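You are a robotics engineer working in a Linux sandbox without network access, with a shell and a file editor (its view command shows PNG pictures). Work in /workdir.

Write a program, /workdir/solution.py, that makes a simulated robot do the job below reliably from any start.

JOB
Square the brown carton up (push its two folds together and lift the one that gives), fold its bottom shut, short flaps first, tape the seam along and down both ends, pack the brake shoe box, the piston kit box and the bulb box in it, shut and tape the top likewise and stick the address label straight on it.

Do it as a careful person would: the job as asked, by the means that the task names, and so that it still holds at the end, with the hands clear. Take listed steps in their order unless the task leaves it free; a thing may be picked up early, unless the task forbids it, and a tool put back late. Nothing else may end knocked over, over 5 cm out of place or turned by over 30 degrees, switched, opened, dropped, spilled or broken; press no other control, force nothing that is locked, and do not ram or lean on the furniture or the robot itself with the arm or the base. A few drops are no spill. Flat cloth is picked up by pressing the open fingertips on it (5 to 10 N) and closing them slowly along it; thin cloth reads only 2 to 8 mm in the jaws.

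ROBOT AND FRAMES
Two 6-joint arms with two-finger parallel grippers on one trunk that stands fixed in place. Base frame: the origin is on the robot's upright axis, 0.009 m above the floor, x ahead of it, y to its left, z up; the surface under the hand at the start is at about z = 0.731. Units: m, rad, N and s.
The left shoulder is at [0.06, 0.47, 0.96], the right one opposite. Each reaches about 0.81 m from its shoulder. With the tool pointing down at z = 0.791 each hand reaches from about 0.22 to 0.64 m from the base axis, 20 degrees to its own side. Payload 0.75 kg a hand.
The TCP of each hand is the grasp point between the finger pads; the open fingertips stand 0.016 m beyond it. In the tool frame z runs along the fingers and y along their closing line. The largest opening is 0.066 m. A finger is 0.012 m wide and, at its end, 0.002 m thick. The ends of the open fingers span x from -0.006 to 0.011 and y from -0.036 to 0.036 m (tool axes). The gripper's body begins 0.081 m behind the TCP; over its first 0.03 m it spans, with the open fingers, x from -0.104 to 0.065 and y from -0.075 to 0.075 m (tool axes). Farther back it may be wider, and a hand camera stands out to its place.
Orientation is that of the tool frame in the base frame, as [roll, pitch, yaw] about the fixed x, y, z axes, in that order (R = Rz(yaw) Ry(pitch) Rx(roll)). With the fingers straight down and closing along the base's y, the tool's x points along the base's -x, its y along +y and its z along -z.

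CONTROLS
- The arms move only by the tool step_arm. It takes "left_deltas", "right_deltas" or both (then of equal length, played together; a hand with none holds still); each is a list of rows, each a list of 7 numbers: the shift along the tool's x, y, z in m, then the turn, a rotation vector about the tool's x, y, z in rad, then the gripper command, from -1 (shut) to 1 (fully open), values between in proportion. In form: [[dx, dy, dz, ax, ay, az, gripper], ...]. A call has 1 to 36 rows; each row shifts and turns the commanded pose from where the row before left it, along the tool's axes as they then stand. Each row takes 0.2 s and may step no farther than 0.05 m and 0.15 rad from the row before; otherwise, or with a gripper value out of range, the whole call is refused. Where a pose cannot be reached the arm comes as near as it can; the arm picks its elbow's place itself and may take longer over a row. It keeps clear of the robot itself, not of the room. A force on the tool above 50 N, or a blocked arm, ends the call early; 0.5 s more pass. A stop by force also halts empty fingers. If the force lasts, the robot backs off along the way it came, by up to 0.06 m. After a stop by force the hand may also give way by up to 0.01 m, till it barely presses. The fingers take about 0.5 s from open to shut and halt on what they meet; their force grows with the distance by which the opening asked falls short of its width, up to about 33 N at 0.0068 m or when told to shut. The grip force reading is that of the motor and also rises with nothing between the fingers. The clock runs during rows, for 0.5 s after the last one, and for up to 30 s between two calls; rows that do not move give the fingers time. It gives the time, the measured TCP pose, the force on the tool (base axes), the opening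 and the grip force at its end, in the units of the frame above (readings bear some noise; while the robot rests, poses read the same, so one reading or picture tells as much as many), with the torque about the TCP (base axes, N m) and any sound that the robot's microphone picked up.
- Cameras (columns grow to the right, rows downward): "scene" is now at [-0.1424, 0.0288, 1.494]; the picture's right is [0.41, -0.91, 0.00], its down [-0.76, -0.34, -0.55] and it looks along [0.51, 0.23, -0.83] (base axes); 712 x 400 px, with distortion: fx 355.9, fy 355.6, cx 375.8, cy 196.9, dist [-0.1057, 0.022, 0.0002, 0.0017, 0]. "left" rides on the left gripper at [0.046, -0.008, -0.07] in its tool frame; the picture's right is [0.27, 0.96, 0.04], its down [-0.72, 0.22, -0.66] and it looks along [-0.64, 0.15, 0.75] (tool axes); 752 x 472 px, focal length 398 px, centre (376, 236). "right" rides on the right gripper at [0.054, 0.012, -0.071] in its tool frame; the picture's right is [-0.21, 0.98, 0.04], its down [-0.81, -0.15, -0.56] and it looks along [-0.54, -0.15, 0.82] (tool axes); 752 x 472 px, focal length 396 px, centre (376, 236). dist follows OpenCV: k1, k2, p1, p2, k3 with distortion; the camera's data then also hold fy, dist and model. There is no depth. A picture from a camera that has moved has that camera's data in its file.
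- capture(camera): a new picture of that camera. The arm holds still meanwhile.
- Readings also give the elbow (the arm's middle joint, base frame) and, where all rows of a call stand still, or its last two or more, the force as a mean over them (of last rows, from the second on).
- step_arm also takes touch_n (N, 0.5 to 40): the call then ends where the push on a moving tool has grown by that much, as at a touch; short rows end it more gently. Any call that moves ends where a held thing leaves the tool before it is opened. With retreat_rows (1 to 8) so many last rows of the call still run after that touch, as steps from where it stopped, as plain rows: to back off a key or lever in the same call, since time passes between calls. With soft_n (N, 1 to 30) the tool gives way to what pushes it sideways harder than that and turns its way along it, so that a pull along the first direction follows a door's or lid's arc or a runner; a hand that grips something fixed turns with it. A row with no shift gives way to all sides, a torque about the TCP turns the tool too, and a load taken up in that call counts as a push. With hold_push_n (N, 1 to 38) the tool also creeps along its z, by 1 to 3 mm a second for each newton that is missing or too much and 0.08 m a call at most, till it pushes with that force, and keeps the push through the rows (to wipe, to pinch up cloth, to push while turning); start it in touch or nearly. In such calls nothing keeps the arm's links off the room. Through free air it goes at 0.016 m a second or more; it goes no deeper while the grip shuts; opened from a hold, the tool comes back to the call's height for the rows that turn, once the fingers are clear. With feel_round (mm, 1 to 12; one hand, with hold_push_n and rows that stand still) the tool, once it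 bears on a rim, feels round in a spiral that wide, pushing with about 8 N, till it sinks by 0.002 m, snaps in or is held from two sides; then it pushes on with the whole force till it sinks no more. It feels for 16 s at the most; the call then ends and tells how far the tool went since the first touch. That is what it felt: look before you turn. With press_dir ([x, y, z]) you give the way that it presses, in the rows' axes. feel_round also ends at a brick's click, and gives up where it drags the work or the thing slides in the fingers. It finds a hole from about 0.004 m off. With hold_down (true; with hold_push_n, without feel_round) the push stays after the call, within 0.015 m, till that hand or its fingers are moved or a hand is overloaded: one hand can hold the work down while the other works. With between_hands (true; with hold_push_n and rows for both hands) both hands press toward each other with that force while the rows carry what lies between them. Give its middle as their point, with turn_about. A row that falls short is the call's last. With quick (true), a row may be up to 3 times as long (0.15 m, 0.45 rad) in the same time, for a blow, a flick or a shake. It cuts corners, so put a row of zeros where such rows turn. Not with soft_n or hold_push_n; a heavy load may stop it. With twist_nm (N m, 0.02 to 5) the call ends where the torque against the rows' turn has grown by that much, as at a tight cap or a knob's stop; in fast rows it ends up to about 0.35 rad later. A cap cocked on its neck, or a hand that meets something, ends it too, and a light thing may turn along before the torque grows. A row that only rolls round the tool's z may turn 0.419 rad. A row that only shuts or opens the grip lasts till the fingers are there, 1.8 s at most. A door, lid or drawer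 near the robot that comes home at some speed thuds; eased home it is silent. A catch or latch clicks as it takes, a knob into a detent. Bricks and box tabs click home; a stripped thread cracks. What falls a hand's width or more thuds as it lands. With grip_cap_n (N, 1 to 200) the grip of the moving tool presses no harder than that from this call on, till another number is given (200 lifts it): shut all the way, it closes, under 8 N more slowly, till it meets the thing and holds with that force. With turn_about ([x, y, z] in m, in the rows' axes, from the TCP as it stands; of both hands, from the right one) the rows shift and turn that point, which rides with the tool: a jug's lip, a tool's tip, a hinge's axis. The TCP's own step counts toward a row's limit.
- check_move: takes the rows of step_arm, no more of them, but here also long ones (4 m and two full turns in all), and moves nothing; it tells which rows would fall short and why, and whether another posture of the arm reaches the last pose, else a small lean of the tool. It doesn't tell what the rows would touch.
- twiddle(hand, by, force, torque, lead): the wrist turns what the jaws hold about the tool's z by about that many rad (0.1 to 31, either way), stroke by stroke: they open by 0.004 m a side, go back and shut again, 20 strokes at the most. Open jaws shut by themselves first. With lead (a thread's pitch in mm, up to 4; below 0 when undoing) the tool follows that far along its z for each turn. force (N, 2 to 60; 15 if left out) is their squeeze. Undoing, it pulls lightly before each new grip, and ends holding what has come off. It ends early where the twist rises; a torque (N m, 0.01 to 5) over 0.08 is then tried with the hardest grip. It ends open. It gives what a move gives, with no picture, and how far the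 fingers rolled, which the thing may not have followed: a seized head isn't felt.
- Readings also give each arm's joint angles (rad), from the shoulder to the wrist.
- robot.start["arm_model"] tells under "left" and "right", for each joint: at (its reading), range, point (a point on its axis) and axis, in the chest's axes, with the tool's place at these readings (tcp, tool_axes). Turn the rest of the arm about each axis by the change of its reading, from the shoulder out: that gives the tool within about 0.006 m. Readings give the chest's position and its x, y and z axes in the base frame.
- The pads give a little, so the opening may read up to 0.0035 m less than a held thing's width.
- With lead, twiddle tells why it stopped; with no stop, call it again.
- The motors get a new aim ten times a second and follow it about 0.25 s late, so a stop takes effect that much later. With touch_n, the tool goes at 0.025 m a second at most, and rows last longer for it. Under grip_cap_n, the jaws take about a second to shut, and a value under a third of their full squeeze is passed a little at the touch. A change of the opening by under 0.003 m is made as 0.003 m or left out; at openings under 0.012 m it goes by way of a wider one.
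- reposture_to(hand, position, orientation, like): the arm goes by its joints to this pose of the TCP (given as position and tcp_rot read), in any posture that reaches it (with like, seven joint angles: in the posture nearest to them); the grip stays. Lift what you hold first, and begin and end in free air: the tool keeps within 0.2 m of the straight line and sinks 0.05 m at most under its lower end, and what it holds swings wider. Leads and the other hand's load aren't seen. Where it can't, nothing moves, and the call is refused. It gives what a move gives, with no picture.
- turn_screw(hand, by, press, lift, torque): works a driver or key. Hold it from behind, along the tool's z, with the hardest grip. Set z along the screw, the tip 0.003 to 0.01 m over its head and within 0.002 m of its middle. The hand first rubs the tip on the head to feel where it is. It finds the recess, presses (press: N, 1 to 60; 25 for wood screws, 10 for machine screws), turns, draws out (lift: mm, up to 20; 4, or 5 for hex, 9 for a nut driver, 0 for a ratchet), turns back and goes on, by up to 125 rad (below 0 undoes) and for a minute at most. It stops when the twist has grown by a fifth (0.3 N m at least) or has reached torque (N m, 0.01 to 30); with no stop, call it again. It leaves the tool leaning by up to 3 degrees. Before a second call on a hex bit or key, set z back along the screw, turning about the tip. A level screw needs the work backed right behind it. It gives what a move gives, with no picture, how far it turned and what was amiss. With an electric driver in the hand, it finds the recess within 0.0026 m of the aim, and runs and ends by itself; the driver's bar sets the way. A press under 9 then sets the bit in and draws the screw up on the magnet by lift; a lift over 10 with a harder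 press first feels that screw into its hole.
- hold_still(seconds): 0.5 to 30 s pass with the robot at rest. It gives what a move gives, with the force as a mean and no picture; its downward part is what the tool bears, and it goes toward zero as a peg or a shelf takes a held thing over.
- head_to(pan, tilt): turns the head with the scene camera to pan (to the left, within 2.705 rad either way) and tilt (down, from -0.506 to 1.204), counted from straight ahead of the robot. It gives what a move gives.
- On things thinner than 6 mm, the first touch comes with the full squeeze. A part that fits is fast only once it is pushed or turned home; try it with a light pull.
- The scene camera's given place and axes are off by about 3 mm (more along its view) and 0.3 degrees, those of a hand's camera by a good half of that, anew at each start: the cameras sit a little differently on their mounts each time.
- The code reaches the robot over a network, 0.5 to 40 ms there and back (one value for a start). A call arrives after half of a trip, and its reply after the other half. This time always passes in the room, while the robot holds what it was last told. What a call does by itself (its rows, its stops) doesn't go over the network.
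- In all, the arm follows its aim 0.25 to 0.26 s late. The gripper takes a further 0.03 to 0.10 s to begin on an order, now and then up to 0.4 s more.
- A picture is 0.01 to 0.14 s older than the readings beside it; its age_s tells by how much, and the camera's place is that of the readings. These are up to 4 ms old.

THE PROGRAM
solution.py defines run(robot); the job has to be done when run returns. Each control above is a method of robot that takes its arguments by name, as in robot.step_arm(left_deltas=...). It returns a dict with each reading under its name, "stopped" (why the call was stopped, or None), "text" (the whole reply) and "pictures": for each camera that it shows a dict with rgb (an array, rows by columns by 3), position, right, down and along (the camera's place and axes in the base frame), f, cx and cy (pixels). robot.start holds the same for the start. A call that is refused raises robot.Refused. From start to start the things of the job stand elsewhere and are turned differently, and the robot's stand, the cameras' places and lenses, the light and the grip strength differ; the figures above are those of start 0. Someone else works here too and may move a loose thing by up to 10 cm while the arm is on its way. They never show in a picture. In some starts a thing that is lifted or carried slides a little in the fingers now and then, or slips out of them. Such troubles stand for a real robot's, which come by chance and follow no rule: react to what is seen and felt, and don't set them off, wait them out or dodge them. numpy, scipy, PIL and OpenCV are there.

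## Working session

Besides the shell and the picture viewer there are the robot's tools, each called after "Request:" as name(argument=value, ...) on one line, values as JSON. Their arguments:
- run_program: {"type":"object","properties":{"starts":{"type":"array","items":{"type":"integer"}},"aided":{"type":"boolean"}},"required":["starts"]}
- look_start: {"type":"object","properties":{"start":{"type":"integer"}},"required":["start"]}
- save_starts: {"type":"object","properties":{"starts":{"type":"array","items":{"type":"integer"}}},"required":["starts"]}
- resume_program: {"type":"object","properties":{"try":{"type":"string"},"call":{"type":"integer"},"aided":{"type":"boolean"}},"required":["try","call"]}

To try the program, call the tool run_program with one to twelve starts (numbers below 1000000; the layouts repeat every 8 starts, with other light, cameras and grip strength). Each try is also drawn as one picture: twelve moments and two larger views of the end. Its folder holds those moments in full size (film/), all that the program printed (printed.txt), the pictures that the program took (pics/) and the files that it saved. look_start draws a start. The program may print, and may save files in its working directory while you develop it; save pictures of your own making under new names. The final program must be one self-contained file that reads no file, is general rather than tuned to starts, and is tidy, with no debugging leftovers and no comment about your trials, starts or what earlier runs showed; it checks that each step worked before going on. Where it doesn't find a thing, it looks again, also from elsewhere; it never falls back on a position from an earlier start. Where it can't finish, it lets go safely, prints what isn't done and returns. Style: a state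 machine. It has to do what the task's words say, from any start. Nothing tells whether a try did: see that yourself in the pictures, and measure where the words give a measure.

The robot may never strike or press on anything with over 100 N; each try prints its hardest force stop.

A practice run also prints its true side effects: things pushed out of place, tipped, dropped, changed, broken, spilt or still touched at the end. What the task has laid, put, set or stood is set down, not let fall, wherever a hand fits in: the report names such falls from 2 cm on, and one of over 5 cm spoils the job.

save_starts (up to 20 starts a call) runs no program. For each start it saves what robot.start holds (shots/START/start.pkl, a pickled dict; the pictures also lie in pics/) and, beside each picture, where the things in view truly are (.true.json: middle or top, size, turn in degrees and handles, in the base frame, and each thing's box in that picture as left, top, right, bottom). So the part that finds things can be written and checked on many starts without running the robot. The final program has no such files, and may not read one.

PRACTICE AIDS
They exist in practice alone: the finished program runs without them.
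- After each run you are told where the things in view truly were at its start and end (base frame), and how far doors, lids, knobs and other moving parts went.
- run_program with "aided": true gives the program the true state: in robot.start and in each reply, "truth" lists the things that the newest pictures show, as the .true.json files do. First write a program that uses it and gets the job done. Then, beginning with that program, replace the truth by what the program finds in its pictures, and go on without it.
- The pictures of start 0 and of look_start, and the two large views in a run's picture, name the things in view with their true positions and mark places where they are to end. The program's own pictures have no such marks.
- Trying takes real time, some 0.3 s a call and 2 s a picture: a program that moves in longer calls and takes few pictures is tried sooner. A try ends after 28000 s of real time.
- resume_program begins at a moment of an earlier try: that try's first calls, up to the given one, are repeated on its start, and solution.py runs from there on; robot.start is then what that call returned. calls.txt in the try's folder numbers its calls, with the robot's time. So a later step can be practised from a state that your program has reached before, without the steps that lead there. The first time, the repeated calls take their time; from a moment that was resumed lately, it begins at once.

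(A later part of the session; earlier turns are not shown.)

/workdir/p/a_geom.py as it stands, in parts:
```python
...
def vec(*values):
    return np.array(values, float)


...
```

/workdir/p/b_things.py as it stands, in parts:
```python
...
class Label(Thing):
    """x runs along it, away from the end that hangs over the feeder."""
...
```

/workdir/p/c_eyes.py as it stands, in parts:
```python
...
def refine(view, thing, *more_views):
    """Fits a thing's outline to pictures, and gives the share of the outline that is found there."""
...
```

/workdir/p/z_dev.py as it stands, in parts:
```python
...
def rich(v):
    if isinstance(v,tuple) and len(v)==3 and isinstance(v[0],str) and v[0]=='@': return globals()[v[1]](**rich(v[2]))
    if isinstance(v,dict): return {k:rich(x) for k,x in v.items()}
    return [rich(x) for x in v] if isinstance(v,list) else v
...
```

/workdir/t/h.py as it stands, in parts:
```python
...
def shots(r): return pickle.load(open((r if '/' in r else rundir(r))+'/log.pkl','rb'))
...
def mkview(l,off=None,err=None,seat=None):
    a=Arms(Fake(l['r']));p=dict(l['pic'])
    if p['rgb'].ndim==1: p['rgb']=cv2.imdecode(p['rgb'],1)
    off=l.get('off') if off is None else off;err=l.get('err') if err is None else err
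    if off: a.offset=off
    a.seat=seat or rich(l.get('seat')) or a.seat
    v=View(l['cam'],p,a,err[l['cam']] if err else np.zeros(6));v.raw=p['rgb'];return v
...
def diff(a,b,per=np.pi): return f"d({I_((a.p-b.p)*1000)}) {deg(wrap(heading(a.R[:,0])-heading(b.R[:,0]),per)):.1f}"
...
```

```bash
cd /workdir && cat p/a_geom.py; cat p/z_dev.py
```

```text
"""Erects, packs, tapes and labels a carton with two arms. Units: m, rad, N; names ending in _deg hold degrees."""
from collections import Counter
from contextlib import suppress
from dataclasses import dataclass, replace
from functools import cache

import cv2
import numpy as np
from scipy.ndimage import gaussian_filter1d, map_coordinates, maximum_filter1d
from scipy.optimize import minimize
from scipy.spatial import ConvexHull
from scipy.spatial.transform import Rotation

# ---------------------------------------------------------------- geometry

rad, deg, sin, cos, norm = np.radians, np.degrees, np.sin, np.cos, np.linalg.norm
X, Y, Z = np.eye(3)


def vec(*values):
    return np.array(values, float)


def unit(v):
    return v / norm(v)


def turn(axis, angle):
    x, y, z = axis
    k = np.array([[0, -z, y], [z, 0, -x], [-y, x, 0]])
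    return np.eye(3) + sin(angle) * k + (1 - cos(angle)) * k @ k


def from_rotvec(v):
    angle = norm(v)
    return turn(v / angle, angle) if angle > 1e-12 else np.eye(3)


def to_rotvec(R):
    return Rotation.from_matrix(R).as_rotvec()


def wrap(angle, period=2 * np.pi):
    return (angle + period / 2) % period - period / 2


def heading(v):
    return np.arctan2(v[1], v[0])


def level(angle):
    return vec(cos(angle), sin(angle), 0)


def axes(z, x):
    """Tool axes with the fingers along z and the camera on the side of x."""
    z = unit(z)
    x = unit(x - z * (x @ z))
    return np.column_stack([x, np.cross(z, x), z])


def dipped(direction, dip_deg):
    """A level direction, tipped downward."""
    return direction * cos(rad(dip_deg)) - Z * sin(rad(dip_deg))


def mix(a, b, s):
    return [x + (y - x) * s for x, y in zip(a, b)]


@dataclass
class Pose:
    """A frame in the base frame; for a hand, gap is the opening of its jaws (None leaves them)."""
    p: np.ndarray
    R: np.ndarray
    gap: float = None

    def at(self, x, y, z):
        return self.p + self.R @ vec(x, y, z)

    def __matmul__(self, local):
        return replace(local, p=self.at(*local.p), R=self.R @ local.R)

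    def inverse(self):
        return Pose(-self.R.T @ self.p, self.R.T)

    def moved(self, shift):
        return replace(self, p=self.p + shift)

    def back(self, distance):
        return self.moved(-self.R[:, 2] * distance)

    def toward(self, other, s):
        return Pose(self.p + (other.p - self.p) * s, self.R @ from_rotvec(to_rotvec(self.R.T @ other.R) * s), other.gap)


def nudge(change, pivot=np.zeros(3)):
    """A shift by change[:3] and a turn about a pivot by change[3:]."""
    R = from_rotvec(change[3:])
    return Pose(change[:3] + pivot - R @ pivot, R)


def fingertips(point, R, gap=None, x=0.004, y=0.0):
    """The hand pose that puts the spot (x, y) of the fingers' end plane on a point."""
    return Pose(point - R @ vec(x, y, 0.016), R, gap)


class Trouble(Exception):
    """A step did not work."""


def require(condition, trouble):
    if not condition:
        raise Trouble(trouble)


# ---------------------------------------------------------------- arms

HANDS = ('left', 'right')
SIDE = {'left': -1.0, 'right': 1.0}
SHOULDER = {'left': vec(0.06, 0.47, 0.96), 'right': vec(0.06, -0.47, 0.96)}
UPPER_ARM, FOREARM, HAND, ELBOW_CRANK = 0.30586, 0.3, 0.19974, 0.196
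JOINT_LOW = vec(-3.054, -1.815, 0.035, -3.054, -1.8326, -3.054)
JOINT_HIGH = vec(3.054, 1.2217, 3.1067, 3.054, 2.199, 3.054)
JOINT_FRICTION, FRICTION_PER_SAG = vec(0.0026, 0.0055, 0.0035, 0.0018, 0.0034, 0.0036), vec(0, 0.57, 0.6, 0.2, 0, 0)
JOINT_SAG, LOAD_SAG = vec(0, 0.05, 0.021, 0.11, 0.07, 0), vec(0, 0.0057, 0.0027, 0.019, 0.0095, 0.057)
JOINT_STIFFNESS = vec(160, 280, 330, 40, 160, 20)
WIDE = 0.066


def forward(hand, q):
    s = SIDE[hand]
    base = turn(Z, s * q[0])
    forearm = base @ turn(Y, q[1] + q[2])
    R = forearm @ turn(Z, s * q[3]) @ turn(Y, q[4]) @ turn(Z, s * q[5])
    upper = base @ vec(sin(q[1] + ELBOW_CRANK), 0, cos(q[1] + ELBOW_CRANK))
    return Pose(SHOULDER[hand] + upper * UPPER_ARM + forearm[:, 2] * FOREARM + R[:, 2] * HAND, R)


def joint_torques(hand, q, lever, force):
    """The torques that exert a force at a point given in the tool's axes."""
    point = forward(hand, q).at(*lever)
    return np.array([force @ (forward(hand, q + step).at(*lever) - point) for step in np.eye(6) * 1e-5]) / 1e-5


def spare_reach(hand, pose):
    return UPPER_ARM + FOREARM - norm(pose.at(0, 0, -HAND) - SHOULDER[hand])


def postures(hand, pose):
    """The two sets of joint angles that reach a pose: wrist bent one way or the other."""
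    require(spare_reach(hand, pose) > 0, f'the {hand} hand cannot reach that far')
    s, wrist = SIDE[hand], pose.at(0, 0, -HAND) - SHOULDER[hand]
    bend = np.arccos((wrist @ wrist - UPPER_ARM ** 2 - FOREARM ** 2) / (2 * UPPER_ARM * FOREARM))
    lift = np.arctan2(norm(wrist[:2]), wrist[2]) - np.arctan2(FOREARM * sin(bend), UPPER_ARM + FOREARM * cos(bend))
    M = (turn(Z, heading(wrist)) @ turn(Y, lift + bend)).T @ pose.R
    arm = [s * heading(wrist), lift - ELBOW_CRANK, bend + ELBOW_CRANK]
    a, b, c = s * heading(M[:, 2]), np.arccos(np.clip(M[2, 2], -1, 1)), s * np.arctan2(M[2, 1], -M[2, 0])
    return vec(*arm, a, b, c), vec(*arm, wrap(a + np.pi), -b, wrap(c + np.pi))


def joint_room(q):
    return np.min(np.minimum(q - JOINT_LOW, JOINT_HIGH - q))


def joint_path(hand, q, poses):
    path = []
    for pose in poses:
        q = q + min((wrap(option - q) for option in postures(hand, pose)), key=lambda change: np.abs(change).sum())
        path.append(q)


def best_posture(hand, poses):
    """Joint angles at the first pose from which the others are followed farthest from the joints' ends."""
    poses = poses[:1] + [a.toward(b, s / 6) for a, b in zip(poses, poses[1:]) for s in range(1, 7)]

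    def merit(q):
        return min(joint_room(joint_path(hand, q, poses)), 0.5) - 0.05 * abs(q[3])
    return max(postures(hand, poses[0]), key=merit)


class Arms:
    """Moves both arms, allowing for friction, sag, the offsets of the joints' readings and how each arm sits on the trunk."""

    def __init__(self, robot):
        self.robot = robot
        self.reply = robot.start
        self.offset, self.lead = ({hand: np.zeros(6) for hand in HANDS} for _ in range(2))
        self.seat = {hand: nudge(np.zeros(6)) for hand in HANDS}
        self.aim = {hand: self.joints(hand) for hand in HANDS}
        self.sent = {hand: forward(hand, self.reading(hand)) for hand in HANDS}
        self.gap = {hand: WIDE for hand in HANDS}
        self.load = {hand: (np.zeros(3), 0) for hand in HANDS}

    def reading(self, hand):
        return np.delete(self.reply[hand + '_joint angles'], 2)

    def joints(self, hand):
        return self.reading(hand) + self.offset[hand]

    def pose(self, hand):
        return self.seat[hand] @ forward(hand, self.joints(hand))

    def goal(self, hand):
        return self.seat[hand] @ forward(hand, self.aim[hand])

    def path(self, hand, poses):
        return joint_path(hand, self.aim[hand], [self.seat[hand].inverse() @ pose for pose in poses])

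    def solids(self, hand):
        return [solid(self.seat[hand], 0, 1, part) for part in arm_solids(hand, self.joints(hand), self.width(hand))]

    def lag(self, hand):
        """How far the hand stays behind its goal, as when it presses on something."""
        return self.goal(hand).p - self.pose(hand).p

    def width(self, hand):
        return self.reply[hand + '_gripper_width']

    def pressing(self, hand, pose, force, point=None):
        """The goal at which the soft arm, stopped at that pose, presses with that force at a point."""
        q = self.path(hand, [pose])[0]
        lever = vec(0.004, 0, 0.016) if point is None else pose.R.T @ (point - pose.p)
        return replace(self.seat[hand] @ forward(hand, q + joint_torques(hand, q, lever, force) / JOINT_STIFFNESS), gap=pose.gap)

    def sag(self, hand, q):
        lever, weight = self.load[hand]
        return JOINT_SAG * joint_torques(hand, q, (0, 0, -0.14), Z) + LOAD_SAG * joint_torques(hand, q, lever, Z * weight)

    def command(self, hand):
        """The joint readings to ask for so that the arm comes to rest on its aim."""
        asked = self.aim[hand] - self.offset[hand] + self.lead[hand] + self.sag(hand, self.aim[hand])
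        return np.clip(asked, JOINT_LOW + 0.02, JOINT_HIGH - 0.02)

    def reposture(self, hand, q):
        """Goes to joint angles by the robot's own planner, which also sets the commanded pose outright."""
        self.aim[hand], self.lead[hand] = q, np.zeros(6)
        asked = self.command(hand)
        pose = self.sent[hand] = forward(hand, asked)
        self.reply = self.robot.reposture_to(hand=hand, position=pose.p.tolist(), like=np.insert(asked, 2, 0).tolist(),
                                             orientation=Rotation.from_matrix(pose.R).as_euler('xyz').tolist())

    def take_up(self, hand):
        """Takes up the command where the arm stands."""
        try:
            self.reposture(hand, self.joints(hand))
        except self.robot.Refused:
            self.sent[hand] = forward(hand, self.reading(hand))

    def follow(self, paths, gaps=None, **options):
        """Plays joint paths of equal length."""
        rows = {hand: [] for hand in paths}
        for i in range(min(map(len, paths.values()))):
            goals, pieces = {}, 1
            for hand, path in paths.items():
                friction = JOINT_FRICTION + FRICTION_PER_SAG * np.abs(self.sag(hand, path[i]))
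                pull = self.lead[hand] + (path[i] - self.aim[hand]) * friction / 0.001
                self.lead[hand], self.aim[hand] = np.clip(pull, -friction, friction), path[i]
                if gaps and gaps[hand][i] is not None:
                    self.gap[hand] = gaps[hand][i]
                a, b = self.sent[hand], forward(hand, self.command(hand))
                pieces = max(pieces, 1 + int(max(norm(b.p - a.p) / 0.045, norm(to_rotvec(a.R.T @ b.R)) / 0.14)))
                goals[hand] = b
            for hand, goal in goals.items():
                for left in range(pieces, 0, -1):
                    a, b = self.sent[hand], self.sent[hand].toward(goal, 1 / left)
                    row = [*a.R.T @ (b.p - a.p), *to_rotvec(a.R.T @ b.R), min(1, 2 * self.gap[hand] / WIDE - 1)]
                    rows[hand].append([float(value) for value in row])
                    self.sent[hand] = b
        count = min(map(len, rows.values()))
        for part in np.array_split(np.arange(count), -(-count // 36)):
            deltas = {hand + '_deltas': [rows[hand][i] for i in part] for hand in rows}
            self.reply = self.robot.step_arm(**deltas, **options)
            stopped = self.reply['stopped']
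            if stopped or 'out of reach' in self.reply['text']:
                for hand in rows:
                    self.take_up(hand)
                require(not stopped, stopped)
                return

    def swing(self, **targets):
        """Moves through free air by the joints. A target is joint angles, a pose, or a list of the poses to come."""
        ends, count = {}, 1
        for hand, target in targets.items():
            target = [target] if isinstance(target, Pose) else target
            if isinstance(target, list):
                self.gap[hand] = self.gap[hand] if target[0].gap is None else target[0].gap
                target = best_posture(hand, [self.seat[hand].inverse() @ pose for pose in target])
            start = self.aim[hand]
            if start[4] * target[4] < 0:
                straight, bend = start + (target - start) * start[4] / (start[4] - target[4]), np.eye(6)[4] * np.sign(start[4]) * 0.2
                self.swing(**{hand: straight + bend})
                self.reposture(hand, straight - bend)
            change = np.abs(target - self.aim[hand]) / vec(0.07, 0.08, 0.1, 0.13, 0.13, 0.13)
            ends[hand], count = target, max(count, 1 + int(change.max()))
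        shares = [*np.arange(1, count + 1) / (count + 0.3), 1, 1]
        self.follow({hand: [self.aim[hand] + (end - self.aim[hand]) * s for s in shares] for hand, end in ends.items()})

    def sweep(self, poses_at, count, rest=1, **options):
        """Follows poses_at(s), a pose for each moving hand, as s goes from 0 to 1."""
        steps = [poses_at(min(1, i / count)) for i in range(1, count + rest + 1)]
        poses = {hand: [step[hand] for step in steps] for hand in steps[0]}
        self.follow({hand: self.path(hand, poses[hand]) for hand in poses},
                    {hand: [pose.gap for pose in poses[hand]] for hand in poses}, **options)

    def line(self, step=0.02, left=None, right=None, **options):
        ends = {hand: (self.goal(hand), pose) for hand, pose in zip(HANDS, (left, right)) if pose}
        count = 1 + int(max(max(norm(b.p - a.p) / step, norm(to_rotvec(a.R.T @ b.R)) / 0.08) for a, b in ends.values()))
        self.sweep(lambda s: {hand: a.toward(b, s) for hand, (a, b) in ends.items()}, count, **options)

    def jaws(self, hand, gap, force=200):
        self.load[hand] = (np.zeros(3), 0)
        self.follow({hand: [self.aim[hand]] * 4}, {hand: [gap] * 4}, grip_cap_n=force)
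        return self.width(hand)

    def withdraw(self, hand, back, clear):
        """Draws a hand back along its fingers and up toward a clear height, as far as it reaches."""
        start = self.pose(hand).back(back)
        for share in (0, 0.5, 1):
            pose = start.moved(Z * share * max(0, clear - start.p[2]))
            if room(hand, pose, []) > 0:
                self.line(0.012, **{hand: pose})


import pickle, base64, traceback, time, zlib
np.set_printoptions(precision=4,suppress=True,linewidth=200)
DEVOFF={0:[[0.32,0,-0.45,-0.54,1.11,-2.83],[-1.31,-0.1,-0.1,3.11,0.6,-1.52]],3:[[0.56,-0.14,0.57,-0.97,-1.76,-2.38],[0.9,-0.33,0.94,-0.86,-3.14,3.08]]}
def log(*a):
    with open('log.txt','a') as f: print(*a,file=f)
I_=lambda v:','.join(str(int(round(x))) for x in v)
class Spy:
    def __init__(s,robot): s.r=robot;s.start=robot.start;s.Refused=robot.Refused;s.n=DEV['call'];s.shots=[];s.T={};s.seen={};s.moved=set();s.saves=[];s.trace=[];s.job=None;s.snd=[]
    def __getattr__(s,name):
        def f(**k):
            r=getattr(s.r,name)(**k);s.n+=1
            if name=='capture':
                a=s.job.arms;p=dict(r['pictures'][k['camera']]);p['rgb']=cv2.imencode('.png',p['rgb'])[1].ravel()
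                s.shots.append(dict(cam=k['camera'],tag=s.job.state,pic=p,off=dict(a.offset),seat=plain(a.seat),err=dict(s.job.eyes.mount_error),job=plain({k:v for k,v in s.job.__dict__.items() if k not in('arms','eyes')}),r={k:v for k,v in {**a.reply,**r}.items() if k not in('pictures','truth')},truth=r.get('truth'),n=s.n))
                s.seen={t['name'].replace('brown carton ',''):t for t in r.get('truth') or []};s.T.update(s.seen)
            else:
                s.moved|={h for h in HANDS if h+'_deltas' in k}
                s.trace.append((s.n,s.job.state,{h:(s.job.arms.aim[h]-s.job.arms.offset[h],s.job.arms.command(h),s.job.arms.lead[h],0,h+'_deltas' in k) for h in HANDS},{k:v for k,v in r.items() if k not in('pictures','truth')}))
                if r.get('stopped'): log('  STOP',s.n,r['stopped'])
                s.snd+=[l[7:] for l in r['text'].split('\n') if l.startswith('heard')]
                ex=[l for l in r['text'].split('\n') if not any(k in l for k in('time_s','_position','tcp_rot','_force','mean force','torque:','gripper_w','joint angles','elbow:','chest','head pan','joints allow','stops so','stopped in','heard'))]
                if ex and name!='check_move': log('  note',s.n,ex)
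            return r
        return f
def note(tag='',cam='scene',*more):
    a=SPY.job.arms;T=SPY.seen if cam=='' else {}
    if cam and DEV['pics']: SPY.capture(camera=cam);SPY.shots[-1]['tag']=tag;T=SPY.seen
    log(' ',f'[{len(SPY.shots)-1}]' if cam is not None else '',tag,*[f"{h[0]}({I_(a.pose(h).p*1000)}) lag({I_(a.lag(h)*1000)}) F({I_(a.reply[h+'_force'])}) w{a.width(h)*1000:.0f}" for h in HANDS if h in SPY.moved],'|',
        *['sq%.0f'%(180-t['now'] if 'back' in n else t['now']) for n,t in T.items() if 'wall' in n][:1],*sorted(f"{''.join(w[0] for w in n.split()[1::-1])}{t['now']:.0f}" for n,t in T.items() if 'flap' in n and abs(t['now'])>1.5 and not(SPY.job.upright and 'bottom' in n and t['now']>88)),
        *[f"{n[:3]}({I_(vec(*T[n]['centre'])*1000)}){T[n].get('yaw',0):.0f}/{T[n].get('tilt','')}" for n in DEV['watch'] if n in T],*pivot(T),*SPY.snd,*more);SPY.moved=set();SPY.snd=[]
def pivot(T):
    a=SPY.job.arms;t=T.get('red tape gun')
    if t and a.load['right'][1]:
        h=(a.pose('right')@GUN_GRIP.inverse()).R.T@(vec(*t['centre'])-vec(*t['handles'][0]));yield 'droop%.0f'%deg(np.arctan2(-h[2],h[0]))
def seen(g,f,share,*more):
    SPY.shots[-1].update(guess=plain(g),found=plain(f),tag='look '+f.name)
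    note(f"look {f.name[:5]}({I_([*f.p*1000,deg(heading(f.R[:,0]))])}) by({I_([*(f.p-g.p)[:2]*1000,deg(wrap(heading(f.R[:,0])-heading(g.R[:,0])))])}) {I_(deg(np.ravel(f.shape)))} {share:.2f}",'',*more)
TAPE=[]
def checkpoint(job):
    if TAPE: log('  roll',*TAPE);TAPE.clear()
    d={k:v for k,v in job.__dict__.items() if k not in('arms','eyes')}
    SPY.saves.append((job.state,SPY.n,pickle.dumps((plain(d),plain({k:v for k,v in job.arms.__dict__.items() if k not in('robot','reply')}),plain({k:v for k,v in job.eyes.__dict__.items() if k not in('robot','arms')}),SPY.T)),{k:v for k,v in job.arms.reply.items() if k!='pictures'}))
    log(f"== {len(SPY.saves)-1} {job.state} call {SPY.n} t={job.arms.reply['time_s']:.0f}")
    if len(SPY.saves)>DEV['count'] or sum(job.troubles.values())>DEV['troubles'] or (len(SPY.saves)>1 and job.state==DEV['stop']): raise KeyboardInterrupt
def plain(v):
    if hasattr(v,'__dataclass_fields__'): return ('@',type(v).__name__,plain(v.__dict__))
    if isinstance(v,dict): return {k:plain(x) for k,x in v.items()}
    return [plain(x) for x in v] if isinstance(v,list) else v
def rich(v):
    if isinstance(v,tuple) and len(v)==3 and isinstance(v[0],str) and v[0]=='@': return globals()[v[1]](**rich(v[2]))
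    if isinstance(v,dict): return {k:rich(x) for k,x in v.items()}
    return [rich(x) for x in v] if isinstance(v,list) else v
def run(robot):
    global SPY
    SPY=Spy(robot);job=SPY.job=Job(SPY)
    if DEV['saved']:
        a,b,c,SPY.T=pickle.loads(base64.b64decode(DEV['saved']));job.__dict__.update(rich(a));job.arms.__dict__.update(rich(b));job.eyes.__dict__.update(rich(c))
    if DEV['state']: job.state=DEV['state']
    job.troubles=Counter()
    try: job.run()
    except KeyboardInterrupt: pass
    except Exception: log(traceback.format_exc()[-700:]);print('EXCEPTION')
    pickle.dump(SPY.shots,open('log.pkl','wb'));pickle.dump((SPY.saves,SPY.trace),open('saves.pkl','wb'))
```

```bash
cd /workdir && cat p/b_things.py; cat t/h.py; cat t/dry3.py
```

```text
# ---------------------------------------------------------------- the things, as sets of convex solids

LENGTH, WIDTH, HEIGHT, CARD, FLAP = 0.22, 0.15, 0.101, 0.004, 0.0755
NEAR, RIGHT, FAR, LEFT = range(4)
LYING, STANDING, UPRIGHT = WIDTH / 2 + CARD, HEIGHT / 2 + FLAP, (HEIGHT + CARD) / 2

GUN_PIVOT, GUN_PICK = vec(-0.069, -0.017, 0), Pose(vec(-0.072, -0.017, -0.014), np.diag([1.0, -1, -1]))
GUN_GRIP = nudge(vec(-0.004, 0, 0, 0, rad(15), 0), GUN_PIVOT) @ GUN_PICK
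GUN_ROLLER, ROLLER_RADIUS, GUN_THICKNESS = vec(0.141, -0.05, 0), 0.0125, 0.058
GUN_BALANCE, GUN_WEIGHT = vec(0.035, 0.01, 0), 3.5

LABEL_LENGTH, LABEL_WIDTH, FEEDER_HEIGHT = 0.114, 0.076, 0.0755

BROWN, ORANGE, WHITE = vec(1, 0, -1), vec(0.5, -0.2, -0.3), vec(0.1, 0.1, 0.1)
BLUE, RED, YELLOW = vec(-0.6, 0, 0.6), vec(0.6, -0.9, 0.3), vec(0, 0.6, -0.6)
BOXES = {'brake shoe box': (BLUE, vec(0.115, 0.055, 0.042)), 'piston kit box': (RED, vec(0.075, 0.055, 0.045)),
         'bulb box': (YELLOW, vec(0.075, 0.038, 0.038))}

CUBE = np.array([(x, y, z) for x in (-0.5, 0.5) for y in (-0.5, 0.5) for z in (-0.5, 0.5)])
HANDLE = np.vstack([CUBE * (vec(0.1205, 0.0148, 0.026) + axis * 0.007) for axis in (X, Y, Z)])
DECK = vec(-0.13, 0, 0.54) + CUBE * (0.6, 1.2, 0.6)
DRUM = np.array([level(angle) / 2 + Z * z for angle in np.arange(24) * np.pi / 12 for z in (-0.5, 0.5)])
FINGER = np.array([(x, y, z) for z, xs, thickness in ((16, (-4, 11), 2), (-30, (-17, 24), 20), (-52, (-25, 30), 24), (-79, (-17, 24), 24))
                   for x in xs for y in (0, thickness)]) / 1000
MOTOR = np.array([(x, y, z) for x, z in ((-100, -98), (-117, -126), (-74, -146), (-38, -140), (-38, -120)) for y in (-25, 25)]) / 1000


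def solid(frame, middle, size, form=CUBE):
    return frame.p + (middle + form * size) @ frame.R.T


def hand_solids(pose, gap):
    fingers = [solid(pose, Y * side * gap / 2, (1, side, 1), FINGER) for side in (-1, 1)]
    return fingers + [solid(pose, (0.004, 0, -0.092), (0.041, 0.15, 0.025)), solid(pose, (0.045, 0, -0.084), (0.041, 0.042, 0.022)),
                      solid(pose, 0, 1, MOTOR), solid(pose, (-0.005, 0, -0.165), (0.066, 0.06, 0.14))]


@cache
def hand_points(gap):
    """Spots along the edges of a hand, in its own axes."""
    faces = np.vstack([part[ConvexHull(part).simplices] for part in hand_solids(Pose(np.zeros(3), np.eye(3)), gap)])
    return np.unique(np.linspace(faces, np.roll(faces, 1, 1), 9).reshape(-1, 3).round(4), axis=0)


def arm_solids(hand, q, gap):
    base = turn(Z, SIDE[hand] * q[0])
    upper = Pose(SHOULDER[hand], base @ turn(Y, q[1] + ELBOW_CRANK))
    lower = Pose(upper.at(0, 0, UPPER_ARM), base @ turn(Y, q[1] + q[2]))
    return hand_solids(forward(hand, q), gap) + [solid(link, Z * 0.14, (0.07, 0.08, 0.36)) for link in (lower, upper)]


def distance(points, block):
    """How near the points come to a solid made from CUBE; below zero if one is inside."""
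    edges = block[[4, 2, 1]] - block[0]
    lengths = norm(edges, axis=1)
    beyond = np.abs((points - block.mean(0)) @ edges.T) / lengths - lengths / 2
    return np.min(norm(np.maximum(beyond, 0), axis=1) + np.minimum(beyond.max(1), 0))


def room(hand, pose, blocks):
    """The least of a hand pose's margins: to the end of its reach, to its joints' ends and to the blocks."""
    reach = spare_reach(hand, pose) - 0.008
    if reach <= 0:
        return reach
    points = solid(pose, 0, 1, hand_points(round(pose.gap or 0, 3)))
    return min(reach, max(map(joint_room, postures(hand, pose))) / 6, *(distance(points, block) for block in (DECK, *blocks)))


def roomiest(hand, poses, blocks, enough=0.008):
    """The first of the poses that has enough room, or else the one with the most."""
    return max(poses, key=lambda pose: min(room(hand, pose, blocks), enough))


@dataclass
class Thing:
    p: np.ndarray
    R: np.ndarray
    shape: np.ndarray = 0.0
    name: str = ''
    at = Pose.at
    surround, print_size, likeness, turn_deg = 13, 0, 0.55, 45
    spread = (0.02, 0.02, 0, 0.2)

    def varied(self, change):
        """The thing shifted by change[:3], turned by change[3] and reshaped by the rest."""
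        return replace(self, p=self.p + change[:3], R=turn(Z, change[3]) @ self.R, shape=self.shape + change[4:] if len(change) > 4 else self.shape)

    def near(self, other, within, within_deg):
        return norm(self.p - other.p) < within and self.R[:, 0] @ other.R[:, 0] > cos(rad(within_deg))

    def blocks(self):
        """The room that the hands keep out of."""
        return self.solids()


@dataclass
class Carton(Thing):
    """p is the tube's middle; R has x along the long walls and z toward the end that is worked on.

    shape holds the angle between the walls, those of the four flaps at that end and that of the other end's near flap."""
    name: str = 'carton'
    colour = BROWN
    spread = (0.02, 0.02, 0, 0.2, 0.1, 0.15, 0.15, 0.15, 0.15, 0.04)

    def wall(self, side):
        """The middle of a wall, with x along it and y inward."""
        along = (X, level(self.shape[0]), -X, -level(self.shape[0]))
        R = self.R @ turn(Z, heading(along[side]))
        return Pose(self.p + self.R @ along[side - 1] * (WIDTH, LENGTH)[side % 2] / 2 - R[:, 1] * CARD / 2, R)

    def flap(self, side, angle, end=1):
        """The middle of a flap's crease, with z along the flap as it stands at that angle."""
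        wall = self.wall(side)
        return Pose(wall.at(0, 0, end * (HEIGHT / 2 - CARD * (side % 2))), wall.R @ turn(X, -end * angle))

    def varied(self, change):
        """As the angle between the walls changes, the near wall stays where it is."""
        moved, reshaped = super().varied(change[:4]), super().varied(change)
        return replace(reshaped, p=reshaped.p + moved.wall(NEAR).p - reshaped.wall(NEAR).p)

    def flap_deg(self, side):
        return deg(self.shape[1 + side])

    def folded(self, *flaps_deg):
        return replace(self, shape=vec(self.shape[0], *rad(flaps_deg), self.shape[5]))

    def corners(self):
        """Its corners as they bear on the table: each flap either straight or shut."""
        return np.vstack(replace(self, shape=vec(self.shape[0], *np.pi / 2 * (self.shape[1:] > 1))).solids())

    def sprung_back(self):
        return self.folded(*np.minimum(deg(self.shape[1:5]), (48, 88, 0.55 * self.flap_deg(FAR) if self.flap_deg(FAR) > 60 else 50, 88)))

    def lid(self):
        """The middle of the seam once the flaps are shut."""
        return Pose(self.at(0, 0, (HEIGHT + CARD) / 2), self.R)

    def solids(self):
        panels = []
        for side, length in enumerate((LENGTH, WIDTH) * 2):
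            panels.append(solid(self.wall(side), 0, (length, CARD, HEIGHT - 2 * CARD * (side % 2))))
            for end, angle in ((1, self.shape[1 + side]), (-1, np.pi / 2 if self.shape[5] > 1 else self.shape[5] * (side == NEAR))):
                panels.append(solid(self.flap(side, angle, end), Z * end * FLAP / 2, (length - 0.0063, CARD, FLAP)))
        return panels

    def blocks(self):
        corners = (np.vstack(self.solids()) - self.p) @ self.R
        return [solid(self, (corners.max(0) + corners.min(0)) / 2, np.ptp(corners, axis=0))]


class Box(Thing):
    """p is the middle of its foot; shape is its size over the usual one."""
    surround, likeness, turn_deg = 7, 0.72, 90
    spread = (0.01, 0.01, 0, 0.2, 0.04)

    @property
    def colour(self):
        return BOXES[self.name][0]

    @property
    def size(self):
        return BOXES[self.name][1] * self.shape

    @property
    def hold(self):
        """The fingertips' distance from its end and top and the hand's dip with which both fit in the carton and it hangs level."""
        return (0.044, 0.012, 70) if self.size[0] > 0.1 else (0.036, 0.016, 65)

    def solids(self):
        return [solid(self, Z * self.size[2] / 2, self.size)]

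    def patches(self, eye):
        """How much colour its parts add: its top and its front bear white letters and a white band."""
        parts = [(1, (0, 0, 0.5), (1, 1, 1)), (-1, (0, -0.2, 1), (1, 0.38, 0)), (-0.3, (0, 0.23, 1), (0.88, 0.26, 0))]
        if (eye - self.p) @ self.R[:, 1] < -self.size[1] / 2:
            parts += [(-1, (0, -0.5, 0.3), (1, 0, 0.38)), (-0.3, (0, -0.5, 0.73), (0.88, 0, 0.26))]
        return [(shade, solid(self, 0.98 * self.size * middle, 0.98 * self.size * size)) for shade, middle, size in parts]


@dataclass
class Gun(Thing):
    """Lies on its side, with x from the handle toward the roller."""
    name: str = 'tape gun'
    colour, likeness, turn_deg = ORANGE, 0.65, 180

    def solids(self):
        return [solid(self, (-0.088, -0.017, 0), 1, HANDLE), solid(self, (0.036, 0.0105, 0.001), (0.107, 0.107, 0.048), DRUM)]

    def blocks(self):
        parts = (-0.088, -0.017, 0.13, 0.022), (0.036, 0.01, 0.106, 0.07), (0.036, 0.01, 0.07, 0.106), (0.11, -0.03, 0.085, 0.065)
        return [solid(self, (x, y, 0), (length, width, GUN_THICKNESS)) for x, y, length, width in parts]


def swivel(angle):
    return nudge(vec(0, 0, 0, 0, angle, 0), GUN_PIVOT)


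@dataclass
class Label(Thing):
    """x runs along it, away from the end that hangs over the feeder."""
    name: str = 'label'
    colour, surround, print_size = WHITE, 61, 0.008

    def solids(self):
        return [solid(self, 0, (LABEL_LENGTH, LABEL_WIDTH, 0))]

    def blocks(self):
        parts = (0.0265, 0.118, 0.12), (0, LABEL_LENGTH, LABEL_WIDTH)
        return [solid(self, (x, 0, -FEEDER_HEIGHT / 2), (length, width, FEEDER_HEIGHT)) for x, length, width in parts]


import sys,types,pickle,glob,json,time,os,numpy as np
m=types.ModuleType('sol');sys.modules['sol']=m
exec(compile(''.join(open(f).read() for f in sorted(glob.glob('/workdir/p/*.py'))),'s','exec'),m.__dict__);from sol import *
sys.path.insert(0,'/workdir/t');from mont import mont
class Fake:
    def __init__(s,r): s.start=r
def rundir(r): return sorted(glob.glob('/workdir/runs/'+r+'*'))[-1]
def shots(r): return pickle.load(open((r if '/' in r else rundir(r))+'/log.pkl','rb'))
from scipy.optimize import least_squares
def mkview(l,off=None,err=None,seat=None):
    a=Arms(Fake(l['r']));p=dict(l['pic'])
    if p['rgb'].ndim==1: p['rgb']=cv2.imdecode(p['rgb'],1)
    off=l.get('off') if off is None else off;err=l.get('err') if err is None else err
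    if off: a.offset=off
    a.seat=seat or rich(l.get('seat')) or a.seat
    v=View(l['cam'],p,a,err[l['cam']] if err else np.zeros(6));v.raw=p['rgb'];return v
def draw(v,*things,crop=None,s=1,reach=3):
    im=v.raw[...,::-1].copy();im[v.blind>0]=im[v.blind>0]*0.7+np.array([50,0,0]);im=cv2.resize(im,None,fx=s,fy=s,interpolation=cv2.INTER_CUBIC if s>1 else cv2.INTER_AREA)
    for t in things:
        W,N=v.outline(t.solids())
        for p in v.project(W@np.vstack(t.solids())): cv2.circle(im,tuple(np.int32((p+.5)*s)),1,(0,0,255),-1)
        for p in v.edges(t,reach).pixels: cv2.circle(im,tuple(np.int32((p+.5)*s)),1,(0,255,0),-1)
    if crop:
        c=np.int32(v.project(things[0].p)*s);w,h=np.int32(np.array(crop)*s);im=cv2.getRectSubPix(im,(int(w),int(h)),(float(c[0]),float(c[1])))
    return im
def flat_truth(T):
    T={t['name'].replace('brown carton ',''):t for t in T} if isinstance(T,list) else T
    u=level(rad(T['brown carton']['yaw']));u*=-np.sign(u[1]);R=np.column_stack([u,Z,np.cross(u,Z)])
    return Carton(vec(*T['brown carton']['centre'])+R@(level(rad(2))*0.075+Y*0.002),R,rad([2,0,0,0,0,0]))
def diff(a,b,per=np.pi): return f"d({I_((a.p-b.p)*1000)}) {deg(wrap(heading(a.R[:,0])-heading(b.R[:,0]),per)):.1f}"
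def final(r,i=-1):
    sv,tr=pickle.load(open(rundir(r)+'/saves.pkl','rb'));a,b,c,T=pickle.loads(sv[i][2]);return rich(a),rich(b),rich(c),T
def cal76(n):
    "views, carton, and truth moved into the calibrated frame"
    off,err,seat,c=pickle.load(open('/workdir/t/cal76.pkl','rb'))[n];c=rich(c);L=shots(f'076_start{n}');V=[mkview(l,off,err,rich(seat)) for l in L];T=final(f'076_start{n}')[3]
    for v,l in zip(V,L): v.tag=l['tag']
    T={**json.load(open('/workdir/t/extra.json'))[str(n)],**T};t=flat_truth(T);G=Pose(c.p,c.R)@Pose(t.p,t.R).inverse()
    return V,c,{k:G@Pose(vec(*x['centre']),turn(Z,rad(x['yaw']))) for k,x in T.items() if x.get('yaw') is not None and 'centre' in x},T
def wire(v,solids,im=None,col=(0,255,0)):
    im=v.raw[...,::-1].copy() if im is None else im
    for s in solids: cv2.polylines(im,[cv2.convexHull(np.int32(v.project(s)*16))],True,col,1,cv2.LINE_AA,4)
    return im
def cut(im,c,w,h,s=1): return cv2.resize(cv2.getRectSubPix(im,(w,h),tuple(map(float,c))),None,fx=s,fy=s,interpolation=cv2.INTER_CUBIC)
def grid(ims,n): ims=ims+[ims[0]*0]*(-len(ims)%n);cv2.imwrite('/workdir/t/a.png',np.vstack([np.hstack(ims[i:i+n]) for i in range(0,len(ims),n)]))
def gauge(L):
    "map from the true frame into the calibrated one, for a run that began with the survey"
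    i=[i for i,l in enumerate(L) if l['tag']=='look carton'][0];c=rich(L[i]['job'])['carton'];t=flat_truth([t for l in L[:i+1] for t in l['truth']])
    return Pose(c.p,c.R)@Pose(t.p,t.R).inverse()
# offline dry run with collision check on the layouts. dry3.py [layouts] [-s state,..] [-t mm] [-v]
exec(open('/workdir/t/h.py').read())
import argparse;from scipy.spatial import ConvexHull,cKDTree
ap=argparse.ArgumentParser();ap.add_argument('L',nargs='?',default='01234567');ap.add_argument('-s');ap.add_argument('-t',type=float,default=10);ap.add_argument('-v',action='store_true');ap.add_argument('-x');ap.add_argument('-k',action='store_true');A=ap.parse_args()
m.note=lambda *a,**k:None;m.checkpoint=lambda j:None;m.log=lambda *a:os.environ.get('G') and a[0] in os.environ['G'].split(',') and print(*a);m.tape_runs=lambda *a:True;m.refine=lambda v,t:(t,1);m.seen=m.note;m.SPY=types.SimpleNamespace(snd=[])
if A.x: exec(A.x,m.__dict__)
def dense(V,step):
    out=[V]
    for a,b,c in V[ConvexHull(V).simplices]:
        n=int(max(norm(b-a),norm(c-a),norm(c-b))/step)+1;out.append([a+(b-a)*i/n+(c-a)*j/n for i in range(n+1) for j in range(n+1-i)])
    out=np.vstack(out);_,i=np.unique(np.round(out/step).astype(int),axis=0,return_index=True);return np.vstack([V,out[i]])
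O=Pose(np.zeros(3),np.eye(3));HS=[dense(v,0.012) for v in hand_solids(O,0)];NAMES=['f','f','rail','cam','motor','wrist']
def layout(n):
    T={t['name']:t for f in glob.glob(f'/workdir/shots/{n+8}/pics/*.true.json')+glob.glob(f'/workdir/shots/{n}/pics/*.true.json') for t in json.load(open(f))['things']}
    X_=json.load(open('/workdir/t/extra.json')).get(str(n),{});T={**T,**X_};T.setdefault('carton leaflet',dict(centre=[0.8,-0.13,0.86],yaw=-92));z=T['bulb box']['foot_top_z'][0]
    P=lambda k,h,d=0:(vec(*T[k]['centre'][:2],z+h),turn(Z,rad(T[k]['yaw']+d)))
    T['brown carton']['centre'][2]=z+0.002;lab=Label(*P('address label',FEEDER_HEIGHT,90));lf=Pose(*P('carton leaflet',0,90))
    return dict(carton=flat_truth(T),table=Pose(vec([.27,.22,.32,.22,.27,.32,.27,.27][n],0,z),lf.R),gun=Gun(*P('red tape gun',0.029)),label=lab,leaf=lf,
        boxes=[Box(*P(k,0),T[k]['size'][0]/BOXES[k][1][0],k) for k in BOXES])
class Mock:
    class Refused(Exception): pass
    def __init__(s,n):
        s.start=pickle.load(open(f'/workdir/shots/{n}/start.pkl','rb'));s.W=layout(n);s.q={h:np.delete(s.start[h+'_joint angles'],2) for h in HANDS};s.g={h:WIDE for h in HANDS};s.cmd={h:forward(h,s.q[h]) for h in HANDS};s.worst={};s.t=0;s.held={}
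    def rep(s):
        if s.g['left']>0.01: s.held={}
        if s.t>1500: raise Trouble('loop')
        r=dict(s.start,stopped=None,text='heard: rip snap');a=s.job.arms
        for h in HANDS: r[h+'_joint angles']=list(np.insert(a.aim[h],2,0));r[h+'_gripper_width']=s.width(h)
        return r
    def width(s,h):
        st=s.job.state
        return max(s.g[h],s.job.boxes[0].size[1] if h=='left' and s.g[h]<0.001 and st in('pick_box','place_box','fetch_box') else 0.022 if h=='right' and st in('take_gun','right_gun','tape','put_gun') else 0.003 if st in('fold_far','fold_near') else 0)
    def say(s,key,d):
        if d*1000<A.t:
            f=[x for x in traceback.extract_stack() if x.filename=='s' and hasattr(Job,x.name) and x.name!='run'][-1]
            key=(s.job.state+'^'*s.job.upright,key);s.worst[key]=min(s.worst.get(key,(9,)),(d,f.lineno-getattr(Job,f.name).__code__.co_firstlineno))
    def pts(s,h):
        P=forward(h,s.q[h]);g=s.width(h);out=[(n,P.p+(V+Y*g/2*k)@P.R.T) for n,V,k in zip(NAMES,HS,(-1,1,0,0,0,0))];st=s.job.state
        fa=arm_solids(h,s.q[h],g)[6];out.append(('arm',np.vstack([fa[::2]+(fa[1::2]-fa[::2])*t for t in np.linspace(0,0.92,12)])))
        if s.g[h]<0.001 and h=='right' and st in('take_gun','right_gun','tape','put_gun'):
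            G=P@(GUN_PICK if st=='take_gun' else GUN_GRIP).inverse();G=Gun(G.p,G.R);out+=[('GUN',np.vstack(G.solids())),('ROLLER',solid(G,GUN_ROLLER,(.025,.025,.058),DRUM))]
            if st!='tape' and 'swing' in [x.name for x in traceback.extract_stack()]:
                dr=rad(63) if st!='put_gun' and 'swing_gun' in [x.name for x in traceback.extract_stack()] else max(0,rad(50)-np.arcsin(np.clip(-G.R[2,0],-1,1)));G=P@GUN_GRIP.inverse()@swivel(dr);out.append(('DROOP',np.vstack([Gun(G.p,G.R).solids()[1],solid(G,GUN_ROLLER,(.025,.025,.058),DRUM)])))
        if s.g[h]<0.001 and h=='left' and st in('pick_box','place_box','fetch_box'):
            b=s.job.boxes[0];loc=s.held.setdefault(b.name,(dense(b.solids()[0],0.015)-P.p)@P.R);out.append(('BOX',P.p+loc@P.R.T))
        return out
    def check(s,hands):
        j=s.job;W=s.W;st=j.state;z=W['table'].p[2];c=j.carton or W['carton']
        if A.s and st not in A.s.split(',') or A.k: return
        P={h:s.pts(h) for h in HANDS};lf=W['leaf']
        obs=[('leaf',solid(Pose(lf.at(-0.096,0,0),lf.R@turn(Y,rad(36))),Z*0.163,(0.004,0.42,0.327))),('deck',solid(O,(-0.13,0,0.54),(0.6,1.2,0.6))),('table',solid(W['table'],(0.3,0,-0.1),(0.6,2,0.2))),('fence',solid(lf,(-0.3,0.73,0.1),(0.8,0.2,0.54)))]
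        obs+=[('feeder',b) for b in W['label'].blocks()[:1 if 'label' in st else 2]]+[(b.name[:3],b.solids()[0]) for b in (j.boxes[st in('pick_box','place_box','fetch_box'):] if j.table else W['boxes'])]
        if st not in('take_gun','right_gun','tape','put_gun'): obs+=[('gun',b) for b in (j.gun or W['gun']).blocks()]
        carrying=[x.name for x in traceback.extract_stack()]
        if not('carry' in carrying and 'swing' not in carrying) and st!='square':
            cs=c.solids();obs+=[('wall',b) for b in cs[::3]]
            if 'swing' in carrying or 'box' in st: obs+=[('flap',b) for b in cs[1::3]]
        for h in hands:
            al=np.vstack([v for n,v in P[h]])
            for on,B in obs:
                if distance(al,B)*1000<A.t:
                    for n,V in P[h]:
                        if on=='table' and (n in('GUN','ROLLER','BOX') or st=='square') or on=='wall' and n in('f','ROLLER','BOX') and 'swing' not in carrying: continue
                        s.say(f'{h[0]}.{n}-{on}',distance(V,B))
        L,R=P.values();tr=cKDTree(np.vstack([v for n,v in L]));own=np.concatenate([[n]*len(v) for n,v in L])
        for n,V in R:
            d,i=tr.query(V,distance_upper_bound=0.05)
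            if d.min()<0.05: s.say(f'r.{n}-l.{own[i[d.argmin()]]}',d.min()-0.006)
    def step_arm(s,**k):
        hs=[h for h in HANDS if h+'_deltas' in k];N=len(k[hs[0]+'_deltas']);assert N<=36;s.t+=N*0.2+0.5
        for i in range(N):
            for h in hs:
                r=np.array(k[h+'_deltas'][i]);P=s.cmd[h];P=s.cmd[h]=Pose(P.at(*r[:3]),P.R@from_rotvec(r[3:6]));q=joint_path(h,s.q[h],[P])[0];assert abs(r[6])<=1
                if not A.s or s.job.state in A.s:
                    if s.t>6: s.say(h[0]+'.reach',spare_reach(h,P)-0.01)
                    s.say(h[0]+'.q%d'%(1+np.minimum(q-JOINT_LOW,JOINT_HIGH-q).argmin()),deg(joint_room(q))/1000);s.say(h[0]+'.jump',(0.45-np.abs(q-s.q[h]).max())/10)
                s.q[h]=q;s.g[h]=0.033*(r[6]+1)
            if i%2==0 or i==N-1: s.check(hs)
        if A.v and (not A.s or s.job.state in A.s): print(s.job.state,*[f'{h[0]} {I_(deg(s.q[h]))}' for h in hs])
        return s.rep()
    def reposture_to(s,hand,like,**k):
        s.q[hand]=np.delete(like,2);s.cmd[hand]=forward(hand,s.q[hand]);return s.rep()
    def __getattr__(s,n): return lambda **k:s.rep()
Arms.command=lambda s,h:s.aim[h]
_p=Arms.pressing
def pressing(s,hand,pose,force,point=None):
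    s.robot.say(hand[0]+'.reach',spare_reach(hand,_p(s,hand,pose,force,point))-0.01);return pose
Arms.pressing=pressing
class Ideal(Eyes):
    view=lambda s,*a:None
    confirm=lambda s,t,*a,**k:t
    follow=lambda s,*a,**k:a[-1]
    def identify(s,things,*a): return things[-1]
    def shows(s,*a): return True
    def find_carton(s,v): return s.robot.W['carton']
    def calibrate(s,v,c): s.robot.nv=len(v);return c,[1]
    def find_rest(s,c): return [s.robot.W[k] for k in('table','gun','label')]+[list(s.robot.W['boxes'])]
if os.path.exists('/workdir/t/ideal.py'): exec(open('/workdir/t/ideal.py').read())
m.Eyes=Ideal
def one(n):
    r=Mock(n);j=r.job=Job(r);out=[];places=[]
    try:
        while j.state!='done':
            st=j.state;j.state=getattr(j,st)()
            if st in('stand','tip_over','set_upright','shift'): places.append(f'({I_([*j.carton.p[:2]*1000,deg(heading(j.carton.R[:,0]))])})')
            if st in('fold_far','fold_near') and not j.upright: j.carton=j.carton.varied(vec(.004,0,0,rad(3.5)))
            if st==A.s=='survey': break
    except Trouble as e: out.append(f'  {st}: {e} {m.TAPE[-8:] if st=="tape" else 0} '+str([x.lineno-getattr(Job,x.name).__code__.co_firstlineno for x in traceback.extract_tb(e.__traceback__) if hasattr(Job,x.name)]))
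    by={}
    for (st,k),(d,ln) in r.worst.items(): by.setdefault(st,[]).append(f'{k} {d*1000:.0f}@{ln}')
    return '\n'.join([f'L{n} t={r.t:.0f} views {r.nv} '+' '.join(places)]+[f'  {st}: '+', '.join(v) for st,v in by.items()]+out)
from multiprocessing import Pool
with Pool(2) as p:
    for o in p.imap(one,map(int,A.L)): print(o)
```

```bash
cd /workdir && export OPENBLAS_NUM_THREADS=1 && cat > /tmp/e.py <<'E'
exec(open('/workdir/t/h.py').read())
import itertools
cases=[]
for d in sorted(glob.glob('runs/1[01]*')):
    try: L=shots(d)
    except Exception as e: continue
    for i,l in enumerate(L):
        if l['tag']=='look label' and l['cam']=='scene' and rich(l['job'])['state']=='check_label': cases.append((d,i,l))
print(len(cases))
for name,col,sur in (('white',(.1,.1,.1),61),('blue',(0,0,.3),61),('b-r',(-.2,0,.45),61),('b-r2',(-.4,0,.6),31),('b-r3',(-.6,0,.8),13)):
    Label.colour=vec(*col);Label.surround=sur;out=[]
    for d,i,l in cases:
        v=mkview(l);g=rich(l['guess']);f,s=refine(v,g);out.append(f'{d[-11:]}:{i} {diff(f,g)} {s:.2f}')
    print(name,*out,sep='\n   ')
E
python3 /tmp/e.py
```

```text
10
white
   113_start31:113 d(-2,-2,0) 1.2 0.40
   113_start31:114 d(-3,-2,0) 2.4 0.39
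   113_start31:115 d(-4,-1,0) 2.6 0.35
   113_start31:119 d(-3,-2,0) 2.5 0.40
   113_start31:120 d(-3,-2,0) 2.3 0.39
   113_start31:121 d(-5,-1,0) 2.9 0.33
   113_start31:125 d(-2,-2,0) 1.2 0.40
   113_start31:126 d(-3,-2,0) 1.4 0.39
   113_start31:127 d(-5,-2,0) 3.3 0.30
   113_start34:119 d(-2,3,0) 0.2 1.00
blue
   113_start31:113 d(-1,-1,0) 0.8 1.00
   113_start31:114 d(-2,-1,0) 0.8 1.00
   113_start31:115 d(-3,0,0) 0.9 1.00
   113_start31:119 d(-1,-1,0) 0.8 1.00
   113_start31:120 d(-2,-1,0) 0.8 1.00
   113_start31:121 d(-3,0,0) 0.9 1.00
   113_start31:125 d(-1,-1,0) 0.7 1.00
   113_start31:126 d(-2,-1,0) 0.7 1.00
   113_start31:127 d(-3,0,0) 0.7 1.00
   113_start34:119 d(-2,3,0) 0.2 1.00
b-r
   113_start31:113 d(-1,-1,0) 0.8 1.00
   113_start31:114 d(-2,-1,0) 0.8 1.00
   113_start31:115 d(-3,0,0) 0.9 1.00
   113_start31:119 d(-1,-1,0) 0.8 1.00
   113_start31:120 d(-2,-1,0) 0.8 1.00
   113_start31:121 d(-3,0,0) 0.9 1.00
   113_start31:125 d(-1,-1,0) 0.7 1.00
   113_start31:126 d(-2,-1,0) 0.7 1.00
   113_start31:127 d(-3,0,0) 0.7 1.00
   113_start34:119 d(-2,3,0) 0.2 1.00
b-r2
   113_start31:113 d(-2,-1,0) 0.8 1.00
   113_start31:114 d(-2,-1,0) 0.8 1.00
   113_start31:115 d(-3,0,0) 0.9 1.00
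   113_start31:119 d(-1,-1,0) 0.8 1.00
   113_start31:120 d(-2,-1,0) 0.8 1.00
   113_start31:121 d(-3,0,0) 0.9 1.00
   113_start31:125 d(-1,-1,0) 0.8 1.00
   113_start31:126 d(-2,-1,0) 0.7 1.00
   113_start31:127 d(-3,0,0) 0.8 1.00
   113_start34:119 d(-2,3,0) 0.3 1.00
b-r3
   113_start31:113 d(-2,0,0) 0.8 1.00
   113_start31:114 d(-2,-1,0) 0.8 1.00
   113_start31:115 d(-3,0,0) 1.0 1.00
   113_start31:119 d(-2,0,0) 0.8 1.00
   113_start31:120 d(-3,-1,0) 0.8 1.00
   113_start31:121 d(-3,0,0) 1.0 1.00
   113_start31:125 d(-2,-1,0) 0.8 1.00
   113_start31:126 d(-3,-1,0) 0.6 1.00
   113_start31:127 d(-3,0,0) 0.8 1.00
   113_start34:119 d(-2,3,0) 0.2 1.00
```

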